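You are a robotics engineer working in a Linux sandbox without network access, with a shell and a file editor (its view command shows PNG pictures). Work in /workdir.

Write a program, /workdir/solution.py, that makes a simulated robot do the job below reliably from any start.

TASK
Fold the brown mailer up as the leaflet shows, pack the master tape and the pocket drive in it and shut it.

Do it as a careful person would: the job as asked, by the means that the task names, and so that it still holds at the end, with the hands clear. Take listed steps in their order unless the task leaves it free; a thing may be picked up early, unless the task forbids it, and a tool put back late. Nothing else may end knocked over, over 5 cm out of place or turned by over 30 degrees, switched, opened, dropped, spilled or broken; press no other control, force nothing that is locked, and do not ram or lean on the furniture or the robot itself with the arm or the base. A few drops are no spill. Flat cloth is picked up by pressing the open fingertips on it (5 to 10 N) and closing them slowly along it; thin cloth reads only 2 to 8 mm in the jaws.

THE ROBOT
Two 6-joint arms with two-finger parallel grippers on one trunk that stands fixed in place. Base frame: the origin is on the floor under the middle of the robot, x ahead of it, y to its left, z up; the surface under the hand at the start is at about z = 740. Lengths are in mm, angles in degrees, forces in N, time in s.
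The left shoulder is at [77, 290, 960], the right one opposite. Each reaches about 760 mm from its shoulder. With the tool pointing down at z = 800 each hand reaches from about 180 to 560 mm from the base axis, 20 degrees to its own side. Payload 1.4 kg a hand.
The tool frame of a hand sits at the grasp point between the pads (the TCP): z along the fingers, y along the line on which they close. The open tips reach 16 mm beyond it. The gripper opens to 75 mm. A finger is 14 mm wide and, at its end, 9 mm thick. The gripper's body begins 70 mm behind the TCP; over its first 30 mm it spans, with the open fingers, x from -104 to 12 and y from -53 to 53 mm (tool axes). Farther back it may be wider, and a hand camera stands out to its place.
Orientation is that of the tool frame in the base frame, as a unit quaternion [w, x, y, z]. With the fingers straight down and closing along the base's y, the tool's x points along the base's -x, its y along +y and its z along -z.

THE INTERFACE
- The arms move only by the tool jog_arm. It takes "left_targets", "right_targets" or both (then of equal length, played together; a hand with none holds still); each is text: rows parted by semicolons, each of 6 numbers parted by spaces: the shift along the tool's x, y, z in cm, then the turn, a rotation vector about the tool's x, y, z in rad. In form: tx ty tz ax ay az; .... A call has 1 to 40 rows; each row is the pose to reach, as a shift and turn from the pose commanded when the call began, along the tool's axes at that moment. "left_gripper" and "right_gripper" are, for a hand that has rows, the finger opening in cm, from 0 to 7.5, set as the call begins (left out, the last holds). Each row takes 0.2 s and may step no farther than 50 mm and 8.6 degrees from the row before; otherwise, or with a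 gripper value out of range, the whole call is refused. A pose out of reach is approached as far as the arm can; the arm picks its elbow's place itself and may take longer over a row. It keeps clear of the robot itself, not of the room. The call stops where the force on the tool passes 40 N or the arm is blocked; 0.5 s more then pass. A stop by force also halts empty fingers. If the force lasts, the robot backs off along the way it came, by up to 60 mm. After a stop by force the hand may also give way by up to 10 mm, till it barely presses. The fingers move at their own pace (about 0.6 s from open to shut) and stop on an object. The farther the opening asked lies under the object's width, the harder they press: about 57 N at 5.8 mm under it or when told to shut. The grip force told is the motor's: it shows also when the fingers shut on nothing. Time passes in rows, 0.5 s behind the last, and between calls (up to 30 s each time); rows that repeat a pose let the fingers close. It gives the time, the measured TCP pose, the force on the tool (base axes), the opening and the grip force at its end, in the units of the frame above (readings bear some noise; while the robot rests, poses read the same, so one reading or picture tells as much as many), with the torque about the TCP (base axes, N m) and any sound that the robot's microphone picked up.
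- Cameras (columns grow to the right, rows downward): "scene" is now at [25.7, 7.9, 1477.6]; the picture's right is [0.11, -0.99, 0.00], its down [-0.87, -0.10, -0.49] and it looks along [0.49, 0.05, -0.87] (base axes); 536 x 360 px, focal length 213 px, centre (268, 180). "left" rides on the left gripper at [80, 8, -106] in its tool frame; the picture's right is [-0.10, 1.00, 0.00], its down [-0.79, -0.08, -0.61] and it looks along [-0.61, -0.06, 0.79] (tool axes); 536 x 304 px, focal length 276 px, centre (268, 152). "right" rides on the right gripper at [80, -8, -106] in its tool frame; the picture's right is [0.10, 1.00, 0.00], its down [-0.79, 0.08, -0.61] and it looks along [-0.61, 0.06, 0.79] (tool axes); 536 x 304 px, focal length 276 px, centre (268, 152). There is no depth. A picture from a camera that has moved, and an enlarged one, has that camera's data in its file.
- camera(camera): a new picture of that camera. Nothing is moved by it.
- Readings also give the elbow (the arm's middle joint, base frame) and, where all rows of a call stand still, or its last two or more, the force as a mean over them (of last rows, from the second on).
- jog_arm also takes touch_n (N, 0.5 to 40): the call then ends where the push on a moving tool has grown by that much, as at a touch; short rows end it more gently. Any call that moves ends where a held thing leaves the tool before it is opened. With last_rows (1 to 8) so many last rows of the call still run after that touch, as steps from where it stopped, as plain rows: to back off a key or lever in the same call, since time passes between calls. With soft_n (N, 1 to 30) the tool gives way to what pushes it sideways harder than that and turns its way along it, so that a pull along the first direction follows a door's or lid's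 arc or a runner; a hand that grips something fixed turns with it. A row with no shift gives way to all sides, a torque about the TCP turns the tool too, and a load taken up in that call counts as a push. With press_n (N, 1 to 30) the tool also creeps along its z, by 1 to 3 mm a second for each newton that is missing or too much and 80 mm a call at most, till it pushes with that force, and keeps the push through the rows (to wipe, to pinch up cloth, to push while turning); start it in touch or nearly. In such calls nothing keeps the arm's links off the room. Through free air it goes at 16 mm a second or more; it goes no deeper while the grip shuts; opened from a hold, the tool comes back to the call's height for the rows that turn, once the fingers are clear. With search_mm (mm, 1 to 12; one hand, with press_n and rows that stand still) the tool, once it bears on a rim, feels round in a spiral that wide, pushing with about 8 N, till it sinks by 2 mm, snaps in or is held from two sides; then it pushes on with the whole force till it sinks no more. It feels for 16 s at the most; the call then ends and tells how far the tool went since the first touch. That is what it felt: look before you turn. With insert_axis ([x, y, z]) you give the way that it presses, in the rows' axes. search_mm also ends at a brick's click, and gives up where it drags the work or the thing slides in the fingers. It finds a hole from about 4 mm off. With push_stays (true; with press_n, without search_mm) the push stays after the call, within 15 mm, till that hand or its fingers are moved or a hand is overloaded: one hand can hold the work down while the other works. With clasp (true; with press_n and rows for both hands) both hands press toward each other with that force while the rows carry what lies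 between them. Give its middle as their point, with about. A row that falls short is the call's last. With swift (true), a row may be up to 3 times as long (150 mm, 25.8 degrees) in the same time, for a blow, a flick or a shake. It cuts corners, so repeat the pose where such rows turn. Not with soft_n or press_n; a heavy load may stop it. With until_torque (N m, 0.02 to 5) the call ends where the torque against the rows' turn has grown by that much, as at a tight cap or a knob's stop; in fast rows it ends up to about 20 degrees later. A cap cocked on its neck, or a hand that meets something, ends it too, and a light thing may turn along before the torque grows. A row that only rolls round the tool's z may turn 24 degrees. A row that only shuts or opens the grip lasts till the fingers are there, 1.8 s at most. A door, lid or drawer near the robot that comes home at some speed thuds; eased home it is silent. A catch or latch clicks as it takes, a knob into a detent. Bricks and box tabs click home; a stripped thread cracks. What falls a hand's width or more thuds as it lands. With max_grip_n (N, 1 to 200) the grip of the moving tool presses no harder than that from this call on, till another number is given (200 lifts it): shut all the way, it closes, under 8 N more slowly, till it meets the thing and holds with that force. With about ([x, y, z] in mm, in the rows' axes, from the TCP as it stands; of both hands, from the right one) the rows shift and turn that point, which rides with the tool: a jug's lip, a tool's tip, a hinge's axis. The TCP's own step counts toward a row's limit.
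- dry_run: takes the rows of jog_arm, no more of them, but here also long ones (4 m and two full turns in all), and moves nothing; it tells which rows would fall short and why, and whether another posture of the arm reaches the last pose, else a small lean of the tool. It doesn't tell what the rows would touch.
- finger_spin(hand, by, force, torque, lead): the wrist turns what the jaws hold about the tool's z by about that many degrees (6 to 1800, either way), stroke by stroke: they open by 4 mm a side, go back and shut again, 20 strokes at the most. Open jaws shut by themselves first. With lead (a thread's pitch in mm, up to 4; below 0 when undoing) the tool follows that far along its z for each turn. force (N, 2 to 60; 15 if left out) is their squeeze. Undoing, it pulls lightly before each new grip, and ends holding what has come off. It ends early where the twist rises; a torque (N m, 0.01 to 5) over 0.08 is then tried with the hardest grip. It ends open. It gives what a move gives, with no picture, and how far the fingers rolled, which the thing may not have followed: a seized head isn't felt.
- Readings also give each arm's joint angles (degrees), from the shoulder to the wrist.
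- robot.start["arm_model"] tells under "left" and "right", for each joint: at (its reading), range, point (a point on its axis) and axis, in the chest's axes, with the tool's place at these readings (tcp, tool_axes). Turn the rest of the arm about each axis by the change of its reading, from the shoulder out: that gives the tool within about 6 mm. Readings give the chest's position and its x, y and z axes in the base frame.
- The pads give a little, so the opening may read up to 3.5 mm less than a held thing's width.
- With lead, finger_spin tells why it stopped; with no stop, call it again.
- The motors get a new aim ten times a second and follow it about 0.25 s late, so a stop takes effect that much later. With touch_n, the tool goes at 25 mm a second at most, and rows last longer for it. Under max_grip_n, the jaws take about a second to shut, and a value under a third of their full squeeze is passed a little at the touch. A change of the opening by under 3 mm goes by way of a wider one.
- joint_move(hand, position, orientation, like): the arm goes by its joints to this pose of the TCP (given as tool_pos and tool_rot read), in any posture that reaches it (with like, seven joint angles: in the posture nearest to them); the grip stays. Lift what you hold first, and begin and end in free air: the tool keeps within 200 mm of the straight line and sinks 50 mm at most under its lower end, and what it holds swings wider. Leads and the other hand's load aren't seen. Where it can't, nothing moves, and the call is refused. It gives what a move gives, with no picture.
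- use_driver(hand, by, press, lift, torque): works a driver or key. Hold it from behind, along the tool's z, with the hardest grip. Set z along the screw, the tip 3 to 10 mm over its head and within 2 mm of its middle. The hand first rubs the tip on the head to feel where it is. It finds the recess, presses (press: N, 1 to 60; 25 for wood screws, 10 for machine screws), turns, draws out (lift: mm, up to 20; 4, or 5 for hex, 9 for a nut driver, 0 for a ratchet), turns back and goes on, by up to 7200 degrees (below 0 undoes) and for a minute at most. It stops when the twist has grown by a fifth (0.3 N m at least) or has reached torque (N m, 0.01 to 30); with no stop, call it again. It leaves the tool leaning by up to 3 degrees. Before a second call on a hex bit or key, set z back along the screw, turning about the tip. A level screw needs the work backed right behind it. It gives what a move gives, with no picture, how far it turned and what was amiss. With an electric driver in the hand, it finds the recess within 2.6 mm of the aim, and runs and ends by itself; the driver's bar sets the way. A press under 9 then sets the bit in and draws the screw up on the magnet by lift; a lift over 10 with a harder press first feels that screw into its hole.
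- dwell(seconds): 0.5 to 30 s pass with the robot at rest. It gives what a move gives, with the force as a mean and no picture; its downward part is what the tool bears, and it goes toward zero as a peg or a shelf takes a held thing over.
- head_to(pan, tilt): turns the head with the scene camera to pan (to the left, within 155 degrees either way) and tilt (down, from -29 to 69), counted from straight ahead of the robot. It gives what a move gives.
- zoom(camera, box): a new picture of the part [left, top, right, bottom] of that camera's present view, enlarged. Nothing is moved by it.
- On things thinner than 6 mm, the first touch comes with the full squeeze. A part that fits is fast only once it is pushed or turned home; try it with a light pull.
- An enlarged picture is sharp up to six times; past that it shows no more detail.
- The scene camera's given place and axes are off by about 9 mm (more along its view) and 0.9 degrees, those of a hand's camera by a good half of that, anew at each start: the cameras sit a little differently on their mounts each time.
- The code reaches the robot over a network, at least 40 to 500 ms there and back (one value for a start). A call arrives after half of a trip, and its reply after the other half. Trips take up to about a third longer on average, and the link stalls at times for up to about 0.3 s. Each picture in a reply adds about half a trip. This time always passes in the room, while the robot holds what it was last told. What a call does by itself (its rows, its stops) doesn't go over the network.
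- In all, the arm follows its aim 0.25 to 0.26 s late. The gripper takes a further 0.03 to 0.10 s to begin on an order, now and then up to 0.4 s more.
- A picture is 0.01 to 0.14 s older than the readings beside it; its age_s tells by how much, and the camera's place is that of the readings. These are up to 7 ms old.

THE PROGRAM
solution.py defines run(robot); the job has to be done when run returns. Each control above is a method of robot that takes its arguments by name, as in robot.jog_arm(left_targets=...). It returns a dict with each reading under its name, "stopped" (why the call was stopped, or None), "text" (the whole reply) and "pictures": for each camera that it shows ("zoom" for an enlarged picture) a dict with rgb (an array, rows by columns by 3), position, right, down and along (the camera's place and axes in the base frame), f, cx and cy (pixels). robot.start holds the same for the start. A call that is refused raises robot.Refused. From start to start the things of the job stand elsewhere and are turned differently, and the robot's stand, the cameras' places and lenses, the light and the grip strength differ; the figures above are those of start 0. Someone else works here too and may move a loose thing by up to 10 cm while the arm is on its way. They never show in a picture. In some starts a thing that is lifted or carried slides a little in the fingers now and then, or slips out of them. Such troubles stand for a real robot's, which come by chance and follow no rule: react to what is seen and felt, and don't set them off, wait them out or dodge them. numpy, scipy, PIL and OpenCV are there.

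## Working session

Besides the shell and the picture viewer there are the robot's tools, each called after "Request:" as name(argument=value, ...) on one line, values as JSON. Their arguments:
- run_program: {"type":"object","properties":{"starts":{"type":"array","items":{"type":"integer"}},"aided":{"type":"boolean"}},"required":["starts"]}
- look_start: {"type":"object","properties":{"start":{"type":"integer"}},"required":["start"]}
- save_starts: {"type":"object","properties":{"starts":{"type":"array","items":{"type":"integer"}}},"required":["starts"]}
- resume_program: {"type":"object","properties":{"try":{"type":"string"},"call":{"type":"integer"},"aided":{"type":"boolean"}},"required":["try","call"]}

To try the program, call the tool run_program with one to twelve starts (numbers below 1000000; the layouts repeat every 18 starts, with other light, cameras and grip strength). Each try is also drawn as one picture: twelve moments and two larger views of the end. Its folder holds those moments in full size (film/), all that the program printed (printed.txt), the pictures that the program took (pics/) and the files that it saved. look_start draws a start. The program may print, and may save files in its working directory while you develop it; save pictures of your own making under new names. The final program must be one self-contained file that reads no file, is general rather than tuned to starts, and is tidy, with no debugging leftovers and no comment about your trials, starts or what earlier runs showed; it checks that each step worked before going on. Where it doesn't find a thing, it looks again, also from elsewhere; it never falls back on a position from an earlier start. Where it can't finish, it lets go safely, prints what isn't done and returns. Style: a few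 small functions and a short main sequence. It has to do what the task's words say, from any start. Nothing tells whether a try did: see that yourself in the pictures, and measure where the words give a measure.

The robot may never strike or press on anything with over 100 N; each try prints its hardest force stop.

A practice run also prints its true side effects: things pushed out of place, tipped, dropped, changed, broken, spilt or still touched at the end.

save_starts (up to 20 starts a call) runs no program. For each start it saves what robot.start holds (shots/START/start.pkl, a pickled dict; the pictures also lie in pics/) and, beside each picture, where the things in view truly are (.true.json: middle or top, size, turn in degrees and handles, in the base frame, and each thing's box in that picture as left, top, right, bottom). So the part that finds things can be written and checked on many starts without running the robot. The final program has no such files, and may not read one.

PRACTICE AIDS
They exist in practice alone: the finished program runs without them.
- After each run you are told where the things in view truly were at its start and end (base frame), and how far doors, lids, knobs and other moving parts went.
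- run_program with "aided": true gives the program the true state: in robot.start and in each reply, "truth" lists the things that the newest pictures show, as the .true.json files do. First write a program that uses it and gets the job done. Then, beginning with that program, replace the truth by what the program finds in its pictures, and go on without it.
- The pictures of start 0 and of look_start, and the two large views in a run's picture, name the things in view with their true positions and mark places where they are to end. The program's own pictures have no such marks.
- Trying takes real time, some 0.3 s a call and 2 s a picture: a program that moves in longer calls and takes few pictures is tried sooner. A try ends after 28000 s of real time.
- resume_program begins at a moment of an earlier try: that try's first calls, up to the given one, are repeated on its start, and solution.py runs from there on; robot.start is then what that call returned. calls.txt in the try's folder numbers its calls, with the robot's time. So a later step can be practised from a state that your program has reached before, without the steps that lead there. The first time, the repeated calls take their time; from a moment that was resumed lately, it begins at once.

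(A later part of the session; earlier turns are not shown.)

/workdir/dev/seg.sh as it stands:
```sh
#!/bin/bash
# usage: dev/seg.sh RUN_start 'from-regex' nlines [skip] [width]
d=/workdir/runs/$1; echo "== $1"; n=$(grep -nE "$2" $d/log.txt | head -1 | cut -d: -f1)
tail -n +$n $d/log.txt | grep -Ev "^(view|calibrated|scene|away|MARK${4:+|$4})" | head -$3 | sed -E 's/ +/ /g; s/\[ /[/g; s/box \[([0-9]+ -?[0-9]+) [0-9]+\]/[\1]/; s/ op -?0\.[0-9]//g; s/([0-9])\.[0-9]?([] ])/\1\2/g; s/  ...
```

```bash
cd /workdir; dev/seg.sh 056_start158 '^MARK ears' 140 'XXXX' 230
```

```text
== 056_start158
held #179 [405 16] -89/1 fw=85 bw=91 l=-2 L [-53 60 91] F [-1 -0 -14] op 2 LIMIT {'left': (4, [2, 48, 42, 88, 34, -64])}
look #180 fit 0.94 box [396 14 740] -89 err [-8 -2 ] -0 tilt 1 fw=84(85) bw=89(91) llw=22(-1)
touch #183 [404 16] -89/1 row=1 R [216 -27 -3] F [-5 0 -3] L [-60 49 90] F [-1 -0 -14] op 2.1
lift #184 [405 17] -90/1 row=44 R [159 -27 97] F [-2 0 -0] L [-60 50 90] F [-1 -0 -14] op 2.1
look #187 fit 0.95 box [396 14 740] -90 err [-8 -1] -0 tilt 0 fw=84(85) bw=90(92) llw=21(-0)
roll 64 22 #189 [405 16] -90/0 row=70 rwt=8 riw=7 fw=85? bw=91 l=-2 llw=-0 R [149 -11 95 ] F [-0 0 0] op 62.2
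roll 90 70 #190 [405 16] -90/0 row=90 rwt=51 riw=14 fw=85 bw=91 l=-2 llw=-0 R [81 -10 73] F [-1 0 -3] op 62.2
roll 90 152 #191 [404 15] -90/0 row=88 rwt=63 riw=94 fw=85 bw=91 l=-2 llw=-1 R [91 -15 24] F [2 -0 -1] op 62.5
deep #193 [404 15] -89/0 row=88 rwt=59 riw=93 fw=85 bw=91 R [75 -11 17] F [0 1 -1 ] op 46.5
shut #195 [403 15] -89/0 row=90 rwt=63 riw=116 fw=85 bw=91 l=-2 R [81 -10 17] F [-0 0 -1] op 8 L [-60 47 88] F [-0 -3 -14] op 2.1
rock 20 0 #199 [402 15] -90/0 row=90 rwt=60 riw=119 R [78 -12 20] F [-0 0 -10] op 8 g 34 lean 0.5
rock 20 4 #200 [402 16] -90/0 row=90 rwt=61 riw=118 R [79 -15 19] F [1 0 -11 ] op 9 g 22 lean -2.5
rock 20 9 #201 [402 16] -90/0 row=90 rwt=62 riw=117 R [79 -16 19] F [2 1 -11] op 12 g 23 lean -7.0
rock 20 13 #202 [402 16] -90/0 row=90 rwt=64 riw=116 R [81 -16 18] F [3 1 -11 ] op 15 g 23 lean -10.9
rock 20 17 #203 [402 16] -90/0 row=90 rwt=65 riw=115 R [82 -17 18] F [4 1 -11 ] op 19 g 24 lean -14.9
rock 20 20 #204 [402 16] -90/0 row=90 rwt=65 riw=114 R [83 -17 18] F [5 1 -10] op 20 g 22 lean -17.7
STOPPED stopped in row 3 (right hand): the held thing left the tool; the commanded pose is now the measured one
shut #210 [398 14] -90/0 row=90 rwt=58 riw=121 fw=85 bw=91 l=-1 R [82 -15 18] F [0 -0 1] op 8 L [-59 42 88] F [-0 -3 -14] op 2.1
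rock 20 0 #214 [397 14] -90/0 row=90 rwt=59 riw=120 R [79 -15 19] F [-0 0 -11] op 8 g 35 lean 0.3
rock 20 4 #215 [397 14] -90/0 row=90 rwt=60 riw=119 R [79 -18 18] F [1 0 -11] op 9 g 23 lean -2.2
rock 20 9 #216 [397 14] -90/0 row=90 rwt=62 riw=118 R [81 -18 17] F [2 1 -11] op 12 g 23 lean -7.1
rock 20 13 #217 [397 15] -90/0 row=90 rwt=63 riw=116 R [82 -19 16] F [3 1 -11] op 16 g 24 lean -11.0
rock 20 17 #218 [397 15] -90/0 row=90 rwt=64 riw=115 R [84 -19 16] F [4 1 -11 ] op 19 g 22 lean -14.9
rock 20 20 #219 [397 15] -90/0 row=90 rwt=65 riw=114 R [85 -18 16] F [5 0 -10] op 22 g 23 lean -18.0
STOPPED stopped in row 3 (right hand): the held thing left the tool; the commanded pose is now the measured one
shut #225 [393 14] -90/0 row=90 rwt=57 riw=122 fw=85 bw=91 l=-1 R [82 -17 16] F [0 -0 1] op 8 L [-59 35 87] F [-0 -3 -14] op 2.1
rock 12 0 #229 [393 13] -90/0 row=90 rwt=60 riw=119 R [79 -17 16] F [0 0 -11 ] op 9 g 11 lean 0.9
rock 12 4 #230 [393 14] -90/0 row=90 rwt=60 riw=119 R [80 -20 15] F [1 0 -11] op 10 g 10 lean -2.4
rock 12 9 #231 [393 14] -90/0 row=90 rwt=61 riw=118 R [81 -20 15] F [1 1 -11] op 13 g 14 lean -7.4
rock 12 13 #232 [393 14] -90/0 row=90 rwt=61 riw=118 R [83 -20 15 ] F [2 1 -11] op 17 g 12 lean -11.3
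rock 12 17 #233 [392 14] -90/0 row=90 rwt=62 riw=117 R [84 -21 14] F [2 1 -11] op 21 g 13 lean -15.9
rock 12 20 #234 [392 14] -90/0 row=90 rwt=63 riw=116 R [85 -21 14] F [2 1 -11] op 23 g 14 lean -19.0
STOPPED stopped in row 3 (right hand): the held thing left the tool; the commanded pose is now the measured one
shut #240 [388 14] -89/0 row=90 rwt=58 riw=121 fw=85 bw=91 l=-1 R [82 -20 13] F [0 -0 2] op 7 L [-60 29 87] F [-1 -3 -14] op 2.1
rock 30 0 #244 [387 14] -89/0 row=90 rwt=58 riw=121 R [78 -20 16] F [0 1 -12 ] op 8 g 39 lean 0.8
rock 30 4 #245 [386 15] -90/0 row=90 rwt=60 riw=119 R [79 -23 15] F [2 1 -12] op 9 g 29 lean -2.0
rock 30 9 #246 [386 15] -90/0 row=90 rwt=61 riw=118 R [80 -24 15 ] F [4 1 -12] op 12 g 32 lean -6.3
rock 30 13 #247 [385 15] -90/0 row=90 rwt=62 riw=117 R [81 -25 14] F [5 2 -12] op 15 g 31 lean -10.1
rock 30 17 #248 [385 16] -91/0 row=90 rwt=64 riw=115 R [83 -26 14] F [7 2 -12 ] op 19 g 29 lean -14.0
rock 30 20 #249 [385 16] -91/0 row=90 rwt=65 riw=114 R [85 -26 13] F [8 2 -11] op 21 g 33 lean -17.3
STOPPED stopped in row 3 (right hand): the held thing left the tool; the commanded pose is now the measured one
backed #255 [382 15] -89/0 row=73 rwt=39 riw=78 R [148 -7 85] F [-0 -0 0] op 61.5
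look #263 fit 0.84 box [370 15 740] -86 err [-7 -0] 0 tilt 0 fw=83(85?) bw=77(83?) llw=14(10)
carried #269 [393 25] -90/1 L [-27 -52 36] F [0 0 -0] op 2.3
look #275 fit 0.82 box [384 24 740] -90 err [-8 -0] -0 tilt 0 fw=84(85?) bw=72(73?) llw=10(10)
held #280 [399 21] -89/0 fw=85 bw=86 l=3 L [-55 60 84] F [-1 -0 -14] op 2 LIMIT {'left': (2, [2, 44, 49, 88, 34, -72])}
look #281 fit 0.81 box [391 20 740] -88 err [-7 -0] 0 tilt 0 fw=84(85) bw=87(86) llw=10(-1)
roll 90 65 #283 [399 21] -89/0 row=51 rwt=34 riw=72 fw=85 bw=86 l=3 llw=-1 R [78 -8 76] F [0 -0 0] op 61.5
roll 90 111 #284 [399 21] -89/0 row=24 rwt=48 riw=90 fw=86 bw=86 l=3 llw=-1 R [95 -12 41] F [-2 -0 -2] op 61.8
FAILED the right wall is caught #285 [399 21] -89/0 R [82 -10 89] F [-0 -0 0 ] op 61 L [-57 55 84] F [-1 -0 -14] op 2.1
look #291 fit 0.91 box [387 23 740] -84 err [-7 -1] 0 tilt 0 fw=84(85?) bw=77(78?) llw=9(10)
carried #297 [396 21] -90/1 L [-21 -50 39] F [-0 -0 0] op 2.2
look #303 fit 0.90 box [387 19 740] -89 err [-8 -1] 0 tilt 0 fw=84(85?) bw=73(74?) llw=9(10)
held #308 [399 18] -89/0 fw=85 bw=86 l=2 L [-57 57 89] F [-0 -0 -15 ] op 2.3
look #309 fit 0.91 box [390 17 740] -88 err [-8 -0] 0 tilt 0 fw=84(85) bw=86(86) llw=8(-0)
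roll 91 3 #311 [399 18] -89/0 row=41 rwt=34 riw=72 fw=85? bw=86 l=2 llw=-0 R [115 -12 101] F [-0 -0 0 ] op 61.8
roll 90 72 #312 [399 18] -89/0 row=39 rwt=37 riw=78 fw=85 bw=86 l=2 llw=-0 R [81 -19 65] F [-0 0 -2] op 61.8
roll 90 152 #313 [399 18] -89/0 row=4 rwt=38 riw=82 fw=84 bw=86 l=2 llw=-0 R [111 -24 19] F [-0 0 -2] op 61.9
FAILED the right wall is caught #314 [399 18] -89/0 R [129 -12 99] F [0 -0 1] op 61 L [-59 56 89] F [-0 -0 -15] op 2.3
look #320 fit 0.96 box [385 19 740] -85 err [-8 -1] -0 tilt 0 fw=82(84?) bw=77(81?) llw=9(10)
carried #326 [394 24] -90/1 L [-26 -51 37] F [-0 -0 0] op 2.3
look #332 fit 0.95 box [385 23 740] -89 err [-8 -1 ] 0 tilt 0 fw=84(85?) bw=73(74?) llw=9(10)
held #337 [397 22] -89/0 fw=85 bw=87 l=1 L [-56 56 88] F [-0 -0 -14] op 2.1
look #338 fit 0.94 box [388 20 740] -88 err [-8 -1] 0 tilt 0 fw=84(85) bw=87(87) llw=8(-0)
stood #340 [395 24] -91/0 row=91 rwt=26 riw=96 R [62 -13 42] F [-3 4 -10] op 39.8
roll 90 138 #341 [395 24] -91/0 row=89 rwt=39 riw=106 fw=74 bw=85 l=5 llw=1 R [81 -17 29] F [1 0 -1] op 62.1
roll 90 152 #342 [395 23] -90/0 row=89 rwt=46 riw=112 fw=74 bw=85 l=5 llw=1 R [88 -18 25] F [2 1 -2] op 62.2
deep #344 [396 23] -90/0 row=89 rwt=45 riw=107 fw=74 bw=85 R [73 -11 19] F [0 0 -0] op 46.2
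shut #346 [397 22] -89/0 row=90 rwt=53 riw=125 fw=74 bw=92 l=-2 R [79 -8 20] F [-0 0 -0] op 8 L [-58 49 88] F [0 -2 -15] op 2.1
rock 20 0 #350 [396 22] -89/0 row=90 rwt=55 riw=123 R [77 -9 20] F [-0 0 -11] op 8 g 26 lean 0.3
rock 20 4 #351 [396 22] -90/0 row=90 rwt=57 riw=122 R [77 -11 20] F [1 1 -11] op 9 g 30 lean -3.0
rock 20 9 #352 [395 23] -90/0 row=90 rwt=57 riw=122 R [78 -14 19] F [2 1 -11] op 12 g 24 lean -7.6
rock 20 13 #353 [395 23] -90/0 row=90 rwt=57 riw=122 R [79 -14 18] F [3 1 -11] op 15 g 23 lean -11.0
rock 20 17 #354 [395 23] -90/0 row=90 rwt=58 riw=121 R [80 -14 18] F [4 1 -11] op 18 g 24 lean -15.0
rock 20 20 #355 [395 23] -90/0 row=90 rwt=58 riw=121 R [82 -15 18 ] F [5 1 -11] op 21 g 22 lean -18.2
shut #360 [395 22] -89/0 row=90 rwt=55 riw=123 fw=78 bw=92 l=-1 R [79 -10 20] F [-0 -0 0] op 8 L [-58 47 88] F [-0 -3 -14] op 2.1
rock 20 0 #364 [394 22] -89/0 row=90 rwt=57 riw=122 R [76 -11 22] F [-0 -0 -11] op 8 g 22 lean 0.5
rock 20 4 #365 [394 22] -89/0 row=90 rwt=58 riw=121 R [77 -12 21] F [1 0 -10] op 9 g 26 lean -2.7
rock 20 9 #366 [394 22] -90/0 row=90 rwt=59 riw=120 R [78 -14 21] F [2 1 -11] op 11 g 24 lean -6.3
rock 20 13 #367 [394 22] -90/0 row=90 rwt=60 riw=120 R [79 -15 20] F [3 1 -11] op 15 g 24 lean -10.9
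rock 20 17 #368 [394 22] -90/0 row=90 rwt=60 riw=119 R [81 -14 20] F [4 1 -10] op 18 g 22 lean -14.9
rock 20 20 #369 [394 22] -90/0 row=90 rwt=60 riw=119 R [82 -15 20] F [5 1 -10] op 20 g 24 lean -17.6
STOPPED stopped in row 3 (right hand): the held thing left the tool; the commanded pose is now the measured one
shut #375 [390 21] -89/0 row=90 rwt=57 riw=122 fw=79 bw=91 l=-1 R [80 -13 19] F [0 -0 2] op 8 L [-59 40 87 ] F [-0 -3 -14] op 2.1
rock 12 0 #379 [390 21] -89/0 row=90 rwt=59 riw=120 R [77 -13 20] F [0 0 -11 ] op 9 g 10 lean 0.8
rock 12 4 #380 [390 21] -89/0 row=90 rwt=60 riw=120 R [77 -15 19] F [1 0 -11 ] op 9 g 15 lean -2.4
rock 12 9 #381 [390 21] -89/0 row=90 rwt=60 riw=119 R [79 -16 18] F [2 0 -10] op 12 g 14 lean -6.5
rock 12 13 #382 [390 21] -89/0 row=90 rwt=61 riw=118 R [80 -16 18] F [2 0 -11 ] op 16 g 15 lean -11.2
rock 12 17 #383 [390 21] -89/0 row=90 rwt=61 riw=118 R [82 -16 18 ] F [2 0 -10] op 19 g 13 lean -15.5
rock 12 20 #384 [390 21] -89/0 row=90 rwt=62 riw=118 R [82 -16 18] F [2 1 -11 ] op 22 g 14 lean -18.7
STOPPED stopped in row 3 (right hand): the held thing left the tool; the commanded pose is now the measured one
shut #390 [384 21] -89/0 row=90 rwt=58 riw=121 fw=80 bw=91 l=-1 R [80 -17 16] F [0 -0 2] op 8 L [-59 35 86] F [-0 -3 -14] op 2.1
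rock 30 0 #394 [384 21] -89/0 row=90 rwt=59 riw=120 R [77 -17 17] F [-0 0 -11] op 8 g 28 lean 0.6
rock 30 4 #395 [384 21] -89/0 row=90 rwt=60 riw=120 R [78 -19 16] F [2 0 -11] op 9 g 33 lean -2.5
rock 30 9 #396 [383 22] -89/0 row=90 rwt=60 riw=119 R [79 -21 16] F [4 1 -11] op 12 g 33 lean -6.4
rock 30 13 #397 [383 22] -89/0 row=90 rwt=62 riw=118 R [80 -22 15] F [5 1 -11] op 15 g 32 lean -10.2
rock 30 17 #398 [382 22] -90/0 row=90 rwt=63 riw=117 R [82 -22 14] F [6 1 -11] op 19 g 29 lean -14.3
rock 30 20 #399 [382 22] -90/0 row=90 rwt=64 riw=116 R [83 -22 14] F [7 1 -11] op 21 g 29 lean -17.3
STOPPED stopped in row 3 (right hand): the held thing left the tool; the commanded pose is now the measured one
backed #405 [380 21] -89/0 row=80 rwt=39 riw=79 R [149 -9 84] F [-0 0 0] op 62.3
look #413 fit 0.92 box [363 23 740] -80 err [-8 -0] 0 tilt 0 fw=79(80?) bw=76(84?) llw=9(11)
carried #419 [394 26] -90/2 L [-26 -51 40] F [0 -0 -0] op 2.4
look #425 fit 0.92 box [385 24 740] -90 err [-8 -1] -0 tilt 0 fw=84(85?) bw=72(73?) llw=9(11)
held #430 [399 23] -89/0 fw=85 bw=87 l=2 L [-55 58 86] F [-0 -0 -14] op 2 LIMIT {'left': (2, [2, 44, 49, 88, 34, -73])}
look #431 fit 0.94 box [390 22 740] -88 err [-8 -0] 0 tilt 0 fw=84(85) bw=86(87) llw=9(-0)
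stood #433 [399 24] -89/0 row=86 rwt=41 riw=99 R [70 -17 30] F [-0 0 -3] op 40.4
roll 90 138 #434 [398 24] -89/0 row=87 rwt=41 riw=106 fw=86 bw=86 l=3 llw=-0 R [84 -20 27] F [1 0 -1] op 62.5
roll 90 152 #435 [398 24] -89/0 row=90 rwt=52 riw=117 fw=85 bw=86 l=3 llw=-0 R [99 -22 20] F [1 0 -1] op 62.5
FAILED the right wall is caught #436 [398 24] -89/0 R [128 -8 76] F [-0 0 -0] op 62 L [-56 55 86] F [-0 -0 -14] op 2.3
look #442 fit 0.92 box [386 25 740] -84 err [-7 -1] -0 tilt 0 fw=84(85?) bw=77(81?) llw=9(10)
GAVE UP Failed could not fold the right wall
```

```bash
cd /workdir; cat src/x_dev.py; for s in 145 152 157 153; do dev/seg.sh 056_start$s '^MARK ears' 24 'XXXX' 200 | grep -vE '^(touch|lift|carried)'; done
```

```text
# ---- development helpers (truth based)
import pickle
np.set_printoptions(precision=1, suppress=True, linewidth=200)
TRUTH, MARGIN, MARKS, CALLS = {}, {}, {}, [0]
def SIM(r): return type(r).__name__ == 'Sim'
import builtins
def print(*a): builtins.print(*a, file=LOG or None, flush=True)
LOG = None
VAR = 0
def say(*a): print(*a)
def ini(n): return ''.join(w[0] for w in n.split())
_note = Hands.note
def _dev_note(self, reply):
    CALLS[0] += 1
    for t in TRUTH.values(): t['old'] = 1
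    for t in reply.get('truth') or []:
        TRUTH[t['name'].replace('brown mailer ', '')] = dict(t)
    self.last = reply if 'time_s' in reply else getattr(self, 'last', {})
    if reply.get('stopped'): print('STOPPED', reply['stopped'])
    if LOG and not reply.get('pictures'): open('replies.txt', 'a').write('#%d sent %s\n%s\n' % (CALLS[0], [a.sent(-TIP * Z).round() for a in self.arm.values()], reply['text']))
    for line in reply['text'].split('\n'):
        if not line.startswith(('time_s', 'left_', 'right_', 'chest', 'head pan', 'stops so', 'stopped', 'picture', 'left joints allow', 'right joints allow')) and line.strip() and not reply.get('pictures'): print('  TEXT#%d' % CALLS[0], line[:330])
    return _note(self, reply)
Hands.note = _dev_note
def _dev_check(self, arm, q, miss):
    m = np.degrees(np.minimum(q - arm.limits[0], arm.limits[1] - q))
    if miss > 1 and miss >= MARGIN.get(arm.name, (0,))[0]: MARGIN[arm.name] = (round(miss), np.degrees(q).round().astype(int).tolist())
    if miss > 25: raise Failed('a pose is out of reach of the %s hand' % arm.name)
Hands.check = _dev_check
_loaded = Arm.loaded
def _dev_loaded(self, pose, push, q):
    out = _loaded(self, pose, push, q); t = np.degrees(self.forward(out[1])[1][:3].T @ push / 1000 / STIFFNESS)
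    if np.abs(t).max() > 13.5: MARGIN['trail ' + self.name] = max(MARGIN.get('trail ' + self.name, 0), round(float(np.abs(t).max()), 1))
    return out
Arm.loaded = _dev_loaded
def tru(k):
    for n, t in TRUTH.items():
        if ini(n) == k and 'now' in t: return ('%.1f%s' if k.endswith('wt') else '%.0f%s') % (t['now'], '?' if 'old' in t else '')
    return '-'
def report(job, tag, names='', *sides):
    m = TRUTH.get('brown mailer'); r = job.robot
    s = '%-9s #%d t=%.0f ' % (tag, CALLS[0], job.hands.last.get('time_s', 0))
    if m: s += 'box %s %.0f/%s%s ' % (np.round(m['centre']).astype(int), m['yaw'], m['tilt'], '?' if 'old' in m else '')
    s += ' '.join('%s=%s' % (k, tru(k)) for k in names.split())
    for side in sides:
        a = job.hands.arm[side]; s += ' %s %s F %s op %.1f' % (a.name[0].upper(), job.now(side).p, job.box.R.T @ a.force(), a.opening)
        if tag.startswith(('rock', 'stroke')): s += ' g %s lean %.1f' % (job.hands.last.get(a.name + '_grasp_force'), np.degrees(np.arcsin(job.now(side).R[2, 1])))
    if MARGIN: s += ' LIMIT %s' % MARGIN; MARGIN.clear()
    if SIM(r):
        if getattr(r, 'guard', (99,))[0] < 25: s += ' GUARD %.0f %s' % r.guard
        r.guard = (99, '')
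        if r.hits: s += ' HITS ' + ', '.join('%s|%s %.0f' % (*k, v) for k, v in r.hits.items()); r.hits = {}
        if getattr(r, 'near', 0): s += ' NEAR ' + ' '.join('%s|%s' % k + ('' if k[0][2:] == 'f' else ':%.0f' % v) for k, v in sorted(r.near.items())); r.near = {}
        if getattr(r, 'showc', 0): s += ' C ' + ', '.join('%s|%s %.1f' % (*k, v) for k, v in r.contacts().items())
        if getattr(r, 'auto', 0): r.snap(tag)
    if not (SIM(r) and getattr(r, 'quiet', 0)): print(s)
def looked(job, picture=None):
    m = TRUTH.get('brown mailer')
    s = 'look      #%d fit %.2f box %s %.1f' % (CALLS[0], job.fit, job.box.p, job.box.yaw)
    if m and 'old' not in m: job.off = vec(*(job.box.p[:2] - m['centre'][:2]), job.box.p[2] - 740)
    if m: s += ' err %s %.1f tilt %s' % (job.box.p[:2] - m['centre'][:2], wrap(job.box.yaw - m['yaw']), m['tilt'])
    if not (SIM(job.robot) and getattr(job.robot, 'quiet', 0)): print(s, ' '.join('%s=%.0f(%s)' % (ini(n), a, tru(ini(n))) for n, a in job.angle.items() if abs(a) > 4))
    if picture is not None:
        frames = picture.seen(job.panels()); im = np.uint8(picture.rgb[..., ::-1] * (.8 + .2 * picture.free[..., None]))
        for u, v in Edges(picture, frames).pixels(frames): im[int(round(v)) % 360, int(round(u)) % 536] = (0, 255, 0)
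        cv2.imwrite('look%03d.png' % CALLS[0], im)
        pickle.dump((picture.rgb.astype(np.uint8), picture.free.astype(np.uint8), picture.camera.p, picture.camera.R, picture.f, picture.centre, job.box.p, job.box.R, job.angle, {k: dict(v) for k, v in TRUTH.items()}), open('look%03d.pkl' % CALLS[0], 'wb'))
_hinit = Hands.__init__
def _dev_init(self, robot):
    robot.start.setdefault('arm_model', MODEL)
    robot.start.setdefault('chest position', [0, 0, 960]); robot.start.setdefault('chest axes', np.eye(3))
    global LOG
    if not SIM(robot): LOG = open('log.txt', 'w')
    _hinit(self, robot); self.last = robot.start
Hands.__init__ = _dev_init
def shot(job, point=(0, 0, 30), rad=150):
    if not SIM(job.robot): job.scene_picture(job.box(vec(*point) + CUBE * (rad, rad, 0)))
def hshot(job, side):
    if not SIM(job.robot): keep(job, job.hand_picture(side), 'hand')
def _pack(v): return ('F', v.p.tolist(), v.R.tolist()) if isinstance(v, Frame) else ('A', v.tolist()) if isinstance(v, np.ndarray) else ('D', {k: _pack(x) for k, x in v.items()}) if isinstance(v, dict) else ('V', float(v) if isinstance(v, np.floating) else v)
def _unpack(v): return Frame(*v[1:]) if v[0] == 'F' else np.array(v[1]) if v[0] == 'A' else {k: _unpack(x) for k, x in v[1].items()} if v[0] == 'D' else v[1]
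def state(job):
    return _pack(dict(calls=CALLS[0], job={k: v for k, v in vars(job).items() if k not in ('robot', 'hands', 'scene', 'views', 'gripping', 'table')},
                      scene=job.scene and dict(camera=job.scene.camera, f=job.scene.f, centre=job.scene.centre),
                      arms={s: {k: getattr(a, k) for k in ('sent', 'aim', 'push', 'offset', 'shift', 'mount')} for s, a in job.hands.arm.items()}))
def mark(job, name):
    if SIM(job.robot): pickle.dump((job.robot.save(), state(job)), open(f'/workdir/loc/{name}.pkl', 'wb')); return
    MARKS[name] = state(job); pickle.dump(MARKS, open('marks.pkl', 'wb')); print('MARK', name, CALLS[0])
def resumed(robot, st):
    job = Job(robot); st = _unpack(st); vars(job).update(st['job']); CALLS[0] = st['calls']
    for s, d in st['arms'].items(): vars(job.hands.arm[s]).update(d)
    if st['scene']: job.scene = Picture.__new__(Picture); vars(job.scene).update(st['scene'])
    return job
def saw(job, picture, name, score, item):
    t = TRUTH.get(name); s = 'saw       #%d %s %.2f %s %.0f' % (CALLS[0], name, score, item.p, item.yaw)
    if t: s += ' err %s %.0f tilt %s%s' % (item.p[:2] - t['centre'][:2], wrap(2 * (item.yaw - t['yaw'])) / 2, t['tilt'], '?' if 'old' in t else '')
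    print(s); keep(job, picture, 'item')
def keep(job, picture, tag):
    if not SIM(job.robot): pickle.dump((picture.rgb.astype(np.uint8), picture.free.astype(np.uint8), picture.camera.p, picture.camera.R, picture.f, picture.centre, job.box.p, job.box.R, job.angle, {k: dict(v) for k, v in TRUTH.items()}), open('%s%03d.pkl' % (tag, CALLS[0]), 'wb'))
def start_up(robot):
    if STATE: return resumed(robot, STATE)
    if SIM(robot): return resume(robot, os.environ['M']) if 'M' in os.environ else fresh(robot)
    job = Job(robot)
    survey(job)
    look(job); keep(job, job.scene, 'scene')
    pickle.dump(vars(job.table), open('table.pkl', 'wb'))
    return job
def run(robot):
    job = None
    try: job = start_up(robot); main(job); print('DONE')
    except (Failed, robot.Refused) as e:
        print('GAVE UP', type(e).__name__, e)
        if job: withdraw(job)
== 056_start145
held #169 [392 23] -89/0 fw=85 bw=91 l=-3 L [-53 58 89] F [-1 -0 -14] op 2 LIMIT {'left': (3, [2, 46, 46, 88, 34, -65])}
look #170 fit 0.94 box [390 18 740] -88 err [-1 -4] 0 tilt 0 fw=85(85) bw=90(91) llw=23(-0)
look #177 fit 0.93 box [390 19 740] -89 err [-2 -4] 0 tilt 0 fw=85(85) bw=89(91) llw=23(-0)
roll 63 22 #179 [392 24] -89/0 row=70 rwt=8 riw=7 fw=85? bw=90 l=-1 llw=0 R [148 -10 94] F [-0 -0 0] op 61.9
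roll 90 70 #180 [392 24] -89/0 row=90 rwt=51 riw=14 fw=85 bw=90 l=-1 llw=0 R [80 -8 73] F [-1 -0 -2] op 61.9
roll 90 152 #181 [392 24] -89/0 row=89 rwt=96 riw=62 fw=85 bw=90 l=-1 llw=0 R [91 -12 27] F [1 -0 -2] op 62.0
deep #183 [391 23] -89/0 row=89 rwt=94 riw=56 fw=86 bw=90 R [73 -11 18] F [0 0 -0] op 46.0
shut #185 [391 23] -89/0 row=90 rwt=68 riw=111 fw=86 bw=91 l=-2 R [79 -11 20] F [-0 1 -2] op 8 L [-58 47 88] F [-0 -3 -14] op 2.3
rock 20 0 #189 [391 23] -89/0 row=90 rwt=69 riw=110 R [77 -11 20] F [-0 0 -12 ] op 8 g 28 lean 0.3
rock 20 4 #190 [390 23] -89/0 row=90 rwt=72 riw=108 R [78 -13 19] F [1 0 -11] op 9 g 33 lean -3.0
rock 20 9 #191 [389 24] -90/0 row=90 rwt=78 riw=102 R [79 -15 19] F [2 1 -12] op 12 g 24 lean -7.4
 TEXT#192 heard: click
rock 20 13 #192 [389 24] -90/0 row=90 rwt=80 riw=100 R [81 -15 19] F [3 1 -12 ] op 16 g 22 lean -11.3
STOPPED stopped in row 2 (right hand): the held thing left the tool; the commanded pose is now the measured one
look #205 fit 0.95 box [386 19 740] -89 err [-1 -3] 0 tilt 0 fw=85(86?) bw=90(91?) llw=15(9)
held #210 [387 23] -89/1 fw=86 bw=91 l=-2 R [58 52 91] F [-0 0 -14] op 2.5
flatten #212 [389 24] -90/5 llw=-24 l=2 bw=91 L [-106 64 121] F [0 2 -0]
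flat #213 [389 24] -90/5 llw=-3 l=2 bw=91 L [-150 7 139] F [-0 -0 0]
look #215 fit 0.93 box [390 20 740] -89 err [1 -2] 0 tilt 5 fw=91(86) bw=88(91) 
look #222 fit 0.93 box [387 19 740] -88 err [-0 -2] 0 tilt 2 fw=88(86) bw=88(89) llw=-4(-3) 
== 056_start152
held #179 [383 27] -89/0 fw=85 bw=85 l=3 L [-57 58 93] F [-0 -1 -15] op 2.1
look #180 fit 0.93 box [385 18 740] -89 err [2 -8] -0 tilt 0 fw=84(85) bw=86(85) llw=23(-0)
look #187 fit 0.95 box [384 19 740] -90 err [2 -8] -0 tilt 0 fw=84(85) bw=85(83) llw=23(1)
roll 62 31 #189 [382 28] -90/0 row=72 rwt=7 riw=7 fw=85? bw=83 l=5 llw=1 R [144 -6 97] F [-0 -0 -0] op 61.7
roll 90 76 #190 [382 28] -90/0 row=91 rwt=58 riw=13 fw=85 bw=83 l=6 llw=1 R [78 -6 71] F [-1 -0 -3] op 62.0
roll 90 152 #191 [382 28] -90/0 row=90 rwt=87 riw=77 fw=85 bw=83 l=5 llw=1 R [93 -13 25] F [1 -0 -1] op 62.4
deep #193 [382 28] -90/0 row=88 rwt=84 riw=71 fw=85 bw=83 R [74 -11 16] F [0 0 0] op 46.1
shut #195 [382 28] -90/0 row=90 rwt=69 riw=110 fw=85 bw=89 l=-1 R [79 -9 16] F [-0 -0 -0] op 8 L [-58 52 94] F [-0 -3 -15] op 2.1
rock 20 0 #199 [382 28] -90/0 row=90 rwt=70 riw=110 R [77 -11 21] F [-0 0 -12] op 8 g 18 lean 0.3
rock 20 4 #200 [382 28] -90/0 row=90 rwt=73 riw=107 R [78 -12 20] F [1 0 -11] op 10 g 25 lean -3.2
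rock 20 9 #201 [381 28] -90/0 row=90 rwt=77 riw=103 R [79 -13 19] F [2 0 -11] op 13 g 22 lean -7.6
 TEXT#202 heard: click
rock 20 13 #202 [381 29] -90/0 row=90 rwt=79 riw=101 R [80 -14 19] F [3 1 -11] op 16 g 24 lean -11.4
STOPPED stopped in row 2 (right hand): the held thing left the tool; the commanded pose is now the measured one
look #215 fit 0.96 box [378 16 740] -91 err [2 -8] -1 tilt 0 fw=84(85?) bw=90(91?) llw=14(9)
look #227 fit 0.96 box [385 23 740] -90 err [2 -8] -1 tilt 0 fw=88(90?) bw=90(91?) llw=8(9)
held #232 [384 32] -89/0 fw=90 bw=91 l=-2 R [57 51 90] F [-0 0 -14] op 2.2
flatten #234 [385 33] -90/2 llw=-28 l=-0 bw=91 L [-105 63 121] F [-0 2 -0]
flat #235 [385 33] -90/2 llw=-3 l=-0 bw=91 L [-149 5 140] F [0 -0 0 ]
look #237 fit 0.94 box [388 24 740] -90 err [3 -9 ] -0 tilt 2 fw=91(90) bw=89(91) 
== 056_start157
held #167 [380 18] -91/0 fw=85 bw=84 l=3 L [-56 56 92] F [0 -0 -15] op 2.2
look #168 fit 0.94 box [382 17 740] -90 err [2 -0] 0 tilt 0 fw=83(85) bw=86(84) llw=23(-0)
look #175 fit 0.92 box [381 18 740] -91 err [2 -0] -0 tilt 0 fw=83(85) bw=86(83) llw=23(0)
roll 62 34 #177 [379 20] -92/0 row=74 rwt=7 riw=5 fw=85? bw=83 l=5 llw=1 R [142 -5 98] F [-0 -0 -0] op 61.7
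roll 90 78 #178 [379 20] -92/0 row=91 rwt=61 riw=13 fw=85 bw=83 l=5 llw=1 R [78 -6 69] F [-0 -0 -3] op 62.1
roll 90 152 #179 [379 20] -92/0 row=89 rwt=90 riw=74 fw=85 bw=83 l=5 llw=0 R [93 -13 25 ] F [1 -0 -1 ] op 62.0
deep #181 [379 18] -91/0 row=89 rwt=87 riw=66 fw=85 bw=83 R [73 -11 17] F [0 0 -0] op 46.1
shut #183 [379 19] -91/0 row=90 rwt=67 riw=112 fw=85 bw=90 l=-3 R [78 -12 17] F [-0 0 -1] op 8 L [-55 50 91] F [-0 -3 -14] op 2.2
rock 20 0 #187 [378 19] -91/0 row=90 rwt=69 riw=110 R [76 -13 19] F [0 0 -11] op 8 g 36 lean 0.3
rock 20 4 #188 [378 19] -91/0 row=90 rwt=73 riw=107 R [78 -15 19] F [1 0 -11] op 10 g 22 lean -3.1
 TEXT#189 heard: click
rock 20 9 #189 [378 19] -92/0 row=90 rwt=80 riw=100 R [79 -15 18] F [2 0 -11] op 14 g 18 lean -7.5
look #199 fit 0.91 box [377 18 740] -91 err [1 -0] 0 tilt 0 fw=83(85?) bw=91(91?) llw=17(8)
held #204 [375 19] -91/1 fw=85 bw=91 l=-3 R [57 51 89] F [0 -0 -14] op 2.3
flatten #206 [377 20] -92/3 llw=-27 l=-0 bw=91 L [-104 61 120] F [-0 2 -0]
flat #207 [377 20] -93/3 llw=-3 l=-0 bw=91 L [-149 4 141] F [0 0 -0]
look #209 fit 0.97 box [380 17 740] -92 err [3 -2] -0 tilt 3 fw=85(85) bw=90(91) 
look #216 fit 0.96 box [377 16 740] -91 err [1 -2] 0 tilt 0 fw=83(85) bw=89(87) llw=-5(-3) 
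roll 64 23 #218 [376 19] -92/0 low=72 lwt=7 liw=7 fw=85? bw=87 l=2 llw=-3 L [-148 -10 95] F [0 -0 0] op 62.4
roll 90 71 #219 [376 19] -92/0 low=90 lwt=56 liw=13 fw=85? bw=87? l=2 llw=-3 L [-81 -10 71] F [1 -0 -2] op 62.4
== 056_start153
held #167 [390 18] -90/0 fw=85 bw=86 l=2 L [-55 55 90] F [-0 -0 -14] op 2.4
look #168 fit 0.95 box [384 15 741 ] -90 err [-5 -2] -0 tilt 0 fw=84(85) bw=86(86) llw=23(-0)
look #175 fit 0.95 box [383 16 741 ] -90 err [-5 -2] 0 tilt 0 fw=84(85) bw=86(85) llw=23(0)
roll 63 22 #177 [389 19] -91/0 row=69 rwt=8 riw=8 fw=85? bw=85 l=3 llw=0 R [149 -10 95] F [-0 -0 0] op 62.4
roll 90 71 #178 [389 19] -91/0 row=91 rwt=53 riw=14 fw=85 bw=85 l=3 llw=0 R [78 -9 74] F [-1 0 -3] op 62.4
roll 90 152 #179 [389 19] -91/0 row=90 rwt=94 riw=67 fw=85 bw=85 l=3 llw=0 R [92 -12 28] F [1 0 -3] op 62.4
deep #181 [389 18] -91/0 row=89 rwt=92 riw=60 fw=85 bw=85 R [74 -11 20] F [0 0 -0] op 46.4
shut #183 [389 18] -91/0 row=90 rwt=67 riw=112 fw=85 bw=91 l=-3 R [77 -10 21] F [-0 1 -1] op 8 L [-57 49 91 ] F [0 -2 -15] op 2.4
rock 20 0 #187 [388 19] -91/0 row=90 rwt=69 riw=111 R [75 -11 21] F [-0 0 -11] op 8 g 35 lean 0.5
rock 20 4 #188 [388 19] -91/0 row=90 rwt=72 riw=108 R [76 -14 20] F [1 0 -11] op 10 g 20 lean -2.8
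 TEXT#189 heard: click
rock 20 9 #189 [388 19] -91/0 row=90 rwt=79 riw=101 R [77 -14 20] F [2 1 -11] op 13 g 19 lean -7.1
look #199 fit 0.96 box [381 16 741 ] -91 err [-4 -2] 0 tilt 0 fw=84(85?) bw=90(91?) llw=11(9)
held #204 [388 19] -91/1 fw=85 bw=91 l=-2 R [57 52 91] F [0 0 -14] op 2.3
flatten #206 [389 20] -92/4 llw=-23 l=1 bw=91 L [-105 64 121 ] F [-0 1 0]
flat #207 [390 20] -92/4 llw=-3 l=1 bw=91 L [-148 6 139] F [-0 -0 0]
look #209 fit 0.93 box [387 17 741 ] -92 err [-2 -2] -0 tilt 4 fw=88(85) bw=89(91) 
look #216 fit 0.95 box [383 16 741 ] -91 err [-4 -1] -0 tilt 0 fw=84(85) bw=88(86) llw=-5(-3) 
roll 64 22 #218 [388 18] -91/0 low=70 lwt=8 liw=7 fw=85? bw=85 l=4 llw=-3 L [-148 -12 95] F [0 0 -0] op 62.3
roll 90 71 #219 [388 18] -91/0 low=90 lwt=54 liw=14 fw=85? bw=85? l=4 llw=-3 L [-80 -11 73] F [1 0 -3] op 62.3
```

```bash
cd /workdir; cat dev/seg.sh; grep -nE '^(look|rest|ear|grip|carried)' runs/056_start158/log.txt | sed -n '1,200p' | awk -F'#' '{split($2,a," "); if (a[1]>=100 && a[1]<=292) print}' | cut -c1-330; ls runs/056_start158 runs/056_start158/* | head -80
```

```text
#!/bin/bash
# usage: dev/seg.sh RUN_start 'from-regex' nlines [skip] [width]
d=/workdir/runs/$1; echo "== $1"; n=$(grep -nE "$2" $d/log.txt | head -1 | cut -d: -f1)
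tail -n +$n $d/log.txt | grep -Ev "^(view|calibrated|scene|away|MARK${4:+|$4})" | head -$3 | sed -E 's/ +/ /g; s/\[ /[/g; s/box \[([0-9]+ -?[0-9]+) [0-9]+\]/[\1]/; s/ op -?0\.[0-9]//g; s/([0-9])\.[0-9]?([] ])/\1\2/g; s/ t=[0-9]+//; s/(rfe|rbe|lfe|lbe|row|low|riw|liw|rwt|lwt)=[0-9]+\([0-9.?-]+\) ?//g' | cut -c1-${5:-170}
40:look      #105 fit 0.97 box [372.9   7.1 740.7] -44.4 err [-9.1 -0.9] -0.4 tilt 0 fw=84(85)
43:look      #112 fit 0.91 box [372.9   7.3 740.7] -44.4 err [-10.1  -0.7] -0.4 tilt 0 fw=83(85) bw=12(11)
45:rest      #120 t=330 box [381   7 742] -44/0 bw=77 l=1 llw=23 L [-93.7 126.6 153.6] F [-0.9 -0.4  1.4] op 0.0 R [141.   -0.1   0.4] F [  0.5   0.9 -16.8] op 0.0
46:look      #124 fit 0.97 box [370.8   2.2 740.7] -45.2 err [-9.2 -0.8] -0.2 tilt 0 fw=84(85) bw=76(76) lfe=-5(-4) llw=22(23)
48:carried   #130 t=351 box [397  24 742] -90/0  L [-25.5 -48.6  36.2] F [ 0.  -0.2  0.6] op 2.4
49:look      #136 fit 0.95 box [388.1  23.  740.7] -90.2 err [-8.9 -1. ] -0.2 tilt 0 fw=85(85?) bw=71(72?) lfe=-5(-4) llw=22(23)
50:grip      #141 t=369 box [393  20 742] -92/0 fw=91 L [-43.8 -54.   33.6] F [ -0.1   0.1 -16.5] op 2.6
51:ear       #144 t=381 box [394  22 742] -90/0 rbe=149 fw=91 bw=65 R [63.  43.1 24.7] F [-3.2  0.8 -0.4] op 0.0 L [-44.2 -53.6  33.7] F [  0.    0.  -16.6] op 2.6
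52:rest      #145 t=383 box [394  22 742] -90/0 rbe=85 fw=91 bw=65 R [120.4  20.9  95.6] F [ 2.1 -1.2  1.1] op 0.0 L [-44.2 -53.7  33.6] F [ -0.    0.  -16.5] op 2.6
53:ear       #148 t=397 box [395  22 742] -90/0 rfe=170 fw=91 bw=65 R [ 53.7 -29.4  16.9] F [-2.4 -0.9 -2.3] op 0.0 L [-44.6 -53.5  33.7] F [  0.1  -0.  -16.6] op 2.6
54:rest      #149 t=398 box [395  22 742] -90/0 rfe=98 fw=91 bw=65 R [125.3 -16.2  83.7] F [-0.9  0.5 -0.9] op 0.0 L [-44.5 -53.5  33.7] F [  0.1  -0.  -16.6] op 2.6
55:look      #155 fit 0.90 box [386.7  21.2 740.7] -90.0 err [-8.3 -0.8] 0.0 tilt 0 fw=85(85?) bw=64(65?) rfe=96(98) rbe=83(85) lfe=-4(-4) llw=22(23)
56:grip      #160 t=418 box [391  23 742] -89/0 fw=90 R [ 46.7 -56.   33.6] F [ -0.3   0.4 -15.2] op 2.3
57:ear       #163 t=430 box [392  22 742] -90/0 lbe=147 fw=90 bw=66 L [-63.5  43.3  27.1] F [ 3.9  1.1 -1.3] op 0.2 R [ 47.3 -55.2  33.8] F [ -0.4   0.4 -15.4] op 2.3
58:rest      #164 t=431 box [392  22 742] -90/0 lbe=84 fw=90 bw=66 L [-121.    22.3   97.7] F [-1.4 -1.   1.2] op 0.2 R [ 47.3 -55.2  33.8] F [ -0.4   0.4 -15.4] op 2.3
59:ear       #167 t=446 box [393  21 742] -90/0 lfe=168 fw=90 bw=66 L [-53.9 -31.5  15.4] F [ 2.1 -0.9 -1.9] op 0.2 R [ 47.6 -54.7  33.9] F [ -0.6   0.4 -15.6] op 2.3
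60:rest      #168 t=448 box [393  21 742] -90/0 lfe=97 fw=90 bw=66 L [-122.7  -14.3   82.7] F [-0.5 -0.1  1.1] op 0.2 R [ 47.7 -54.6  33.9] F [ -0.6   0.4 -15.6] op 2.3
61:look      #174 fit 0.92 box [384.4  20.8 740.7] -90.4 err [-8.6 -1.2] -0.4 tilt 0 fw=85(85?) bw=65(66?) rfe=97(98) rbe=83(85) lfe=97(97) lbe=84(84) llw=22(23)
64:look      #180 fit 0.94 box [396.3  14.  740.7] -89.7 err [-8.7 -2. ] -0.7 tilt 1 fw=84(85) bw=89(91) rfe=98(98?) rbe=85(85) lfe=95(97) lbe=82(84) llw=22(-1)
67:look      #187 fit 0.95 box [396.6  14.6 740.7] -90.0 err [-8.4 -1.4] -0.0 tilt 0 fw=84(85) bw=90(92) rfe=97(98?) rbe=84(85) row=13(15?) lfe=96(97) lbe=83(84) llw=21(-0)
105:look      #263 fit 0.84 box [370.1  15.6 740.7] -86.0 err [-7.9 -0.4] 0.0 tilt 0 fw=83(85?) bw=77(83?) rfe=97(87) rbe=84(85) row=91(52) rwt=33(34.9) riw=34(72) lfe=96(97) lbe=84(84) llw=14(10)
106:carried   #269 t=625 box [393  25 742] -90/1  L [-27.1 -52.8  36.2] F [ 0.1  0.2 -0.9] op 2.3
107:look      #275 fit 0.82 box [384.8  24.3 740.7] -90.2 err [-8.2 -0.7] -0.2 tilt 0 fw=84(85?) bw=72(73?) rfe=97(87) rbe=84(85) row=92(51) rwt=33(34.8) riw=33(72) lfe=96(97) lbe=84(84) llw=10(10)
109:look      #281 fit 0.81 box [391.3  20.3 740.7] -88.3 err [-7.7 -0.7] 0.7 tilt 0 fw=84(85) bw=87(86) rfe=98(87?) rbe=84(85) row=92(51?) rwt=33(34.8?) riw=33(72?) lfe=97(96) lbe=84(84) llw=10(-1)
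113:look      #291 fit 0.91 box [387.1  23.5 740.7] -84.5 err [-7.9 -1.5] 0.5 tilt 0 fw=84(85?) bw=77(78?) rfe=91(91) rbe=83(85?) row=92(40) rwt=4(34.8) riw=4(72) lfe=96(96) lbe=83(84) llw=9(10)
runs/056_start158/calls.txt
runs/056_start158/film.png
runs/056_start158/item036.pkl
runs/056_start158/item045.pkl
runs/056_start158/item054.pkl
runs/056_start158/log.txt
runs/056_start158/look034.pkl
runs/056_start158/look034.png
runs/056_start158/look043.pkl
runs/056_start158/look043.png
runs/056_start158/look052.pkl
runs/056_start158/look052.png
runs/056_start158/look061.pkl
runs/056_start158/look061.png
runs/056_start158/look067.pkl
runs/056_start158/look067.png
runs/056_start158/look073.pkl
runs/056_start158/look073.png
runs/056_start158/look084.pkl
runs/056_start158/look084.png
runs/056_start158/look094.pkl
runs/056_start158/look094.png
runs/056_start158/look098.pkl
runs/056_start158/look098.png
runs/056_start158/look105.pkl
runs/056_start158/look105.png
runs/056_start158/look112.pkl
runs/056_start158/look112.png
runs/056_start158/look124.pkl
runs/056_start158/look124.png
runs/056_start158/look136.pkl
runs/056_start158/look136.png
runs/056_start158/look155.pkl
runs/056_start158/look155.png
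runs/056_start158/look174.pkl
runs/056_start158/look174.png
runs/056_start158/look180.pkl
runs/056_start158/look180.png
runs/056_start158/look187.pkl
runs/056_start158/look187.png
runs/056_start158/look263.pkl
runs/056_start158/look263.png
runs/056_start158/look275.pkl
runs/056_start158/look275.png
runs/056_start158/look281.pkl
runs/056_start158/look281.png
runs/056_start158/look291.pkl
runs/056_start158/look291.png
runs/056_start158/look303.pkl
runs/056_start158/look303.png
runs/056_start158/look309.pkl
runs/056_start158/look309.png
runs/056_start158/look320.pkl
runs/056_start158/look320.png
runs/056_start158/look332.pkl
runs/056_start158/look332.png
runs/056_start158/look338.pkl
runs/056_start158/look338.png
runs/056_start158/look413.pkl
runs/056_start158/look413.png
runs/056_start158/look425.pkl
runs/056_start158/look425.png
runs/056_start158/look431.pkl
runs/056_start158/look431.png
runs/056_start158/look442.pkl
runs/056_start158/look442.png
runs/056_start158/marks.pkl
runs/056_start158/printed.txt
runs/056_start158/replies.txt
runs/056_start158/scene034.pkl
runs/056_start158/solution.py
runs/056_start158/table.pkl

runs/056_start158:
calls.txt
film
film.png
item036.pkl
item045.pkl
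item054.pkl
```

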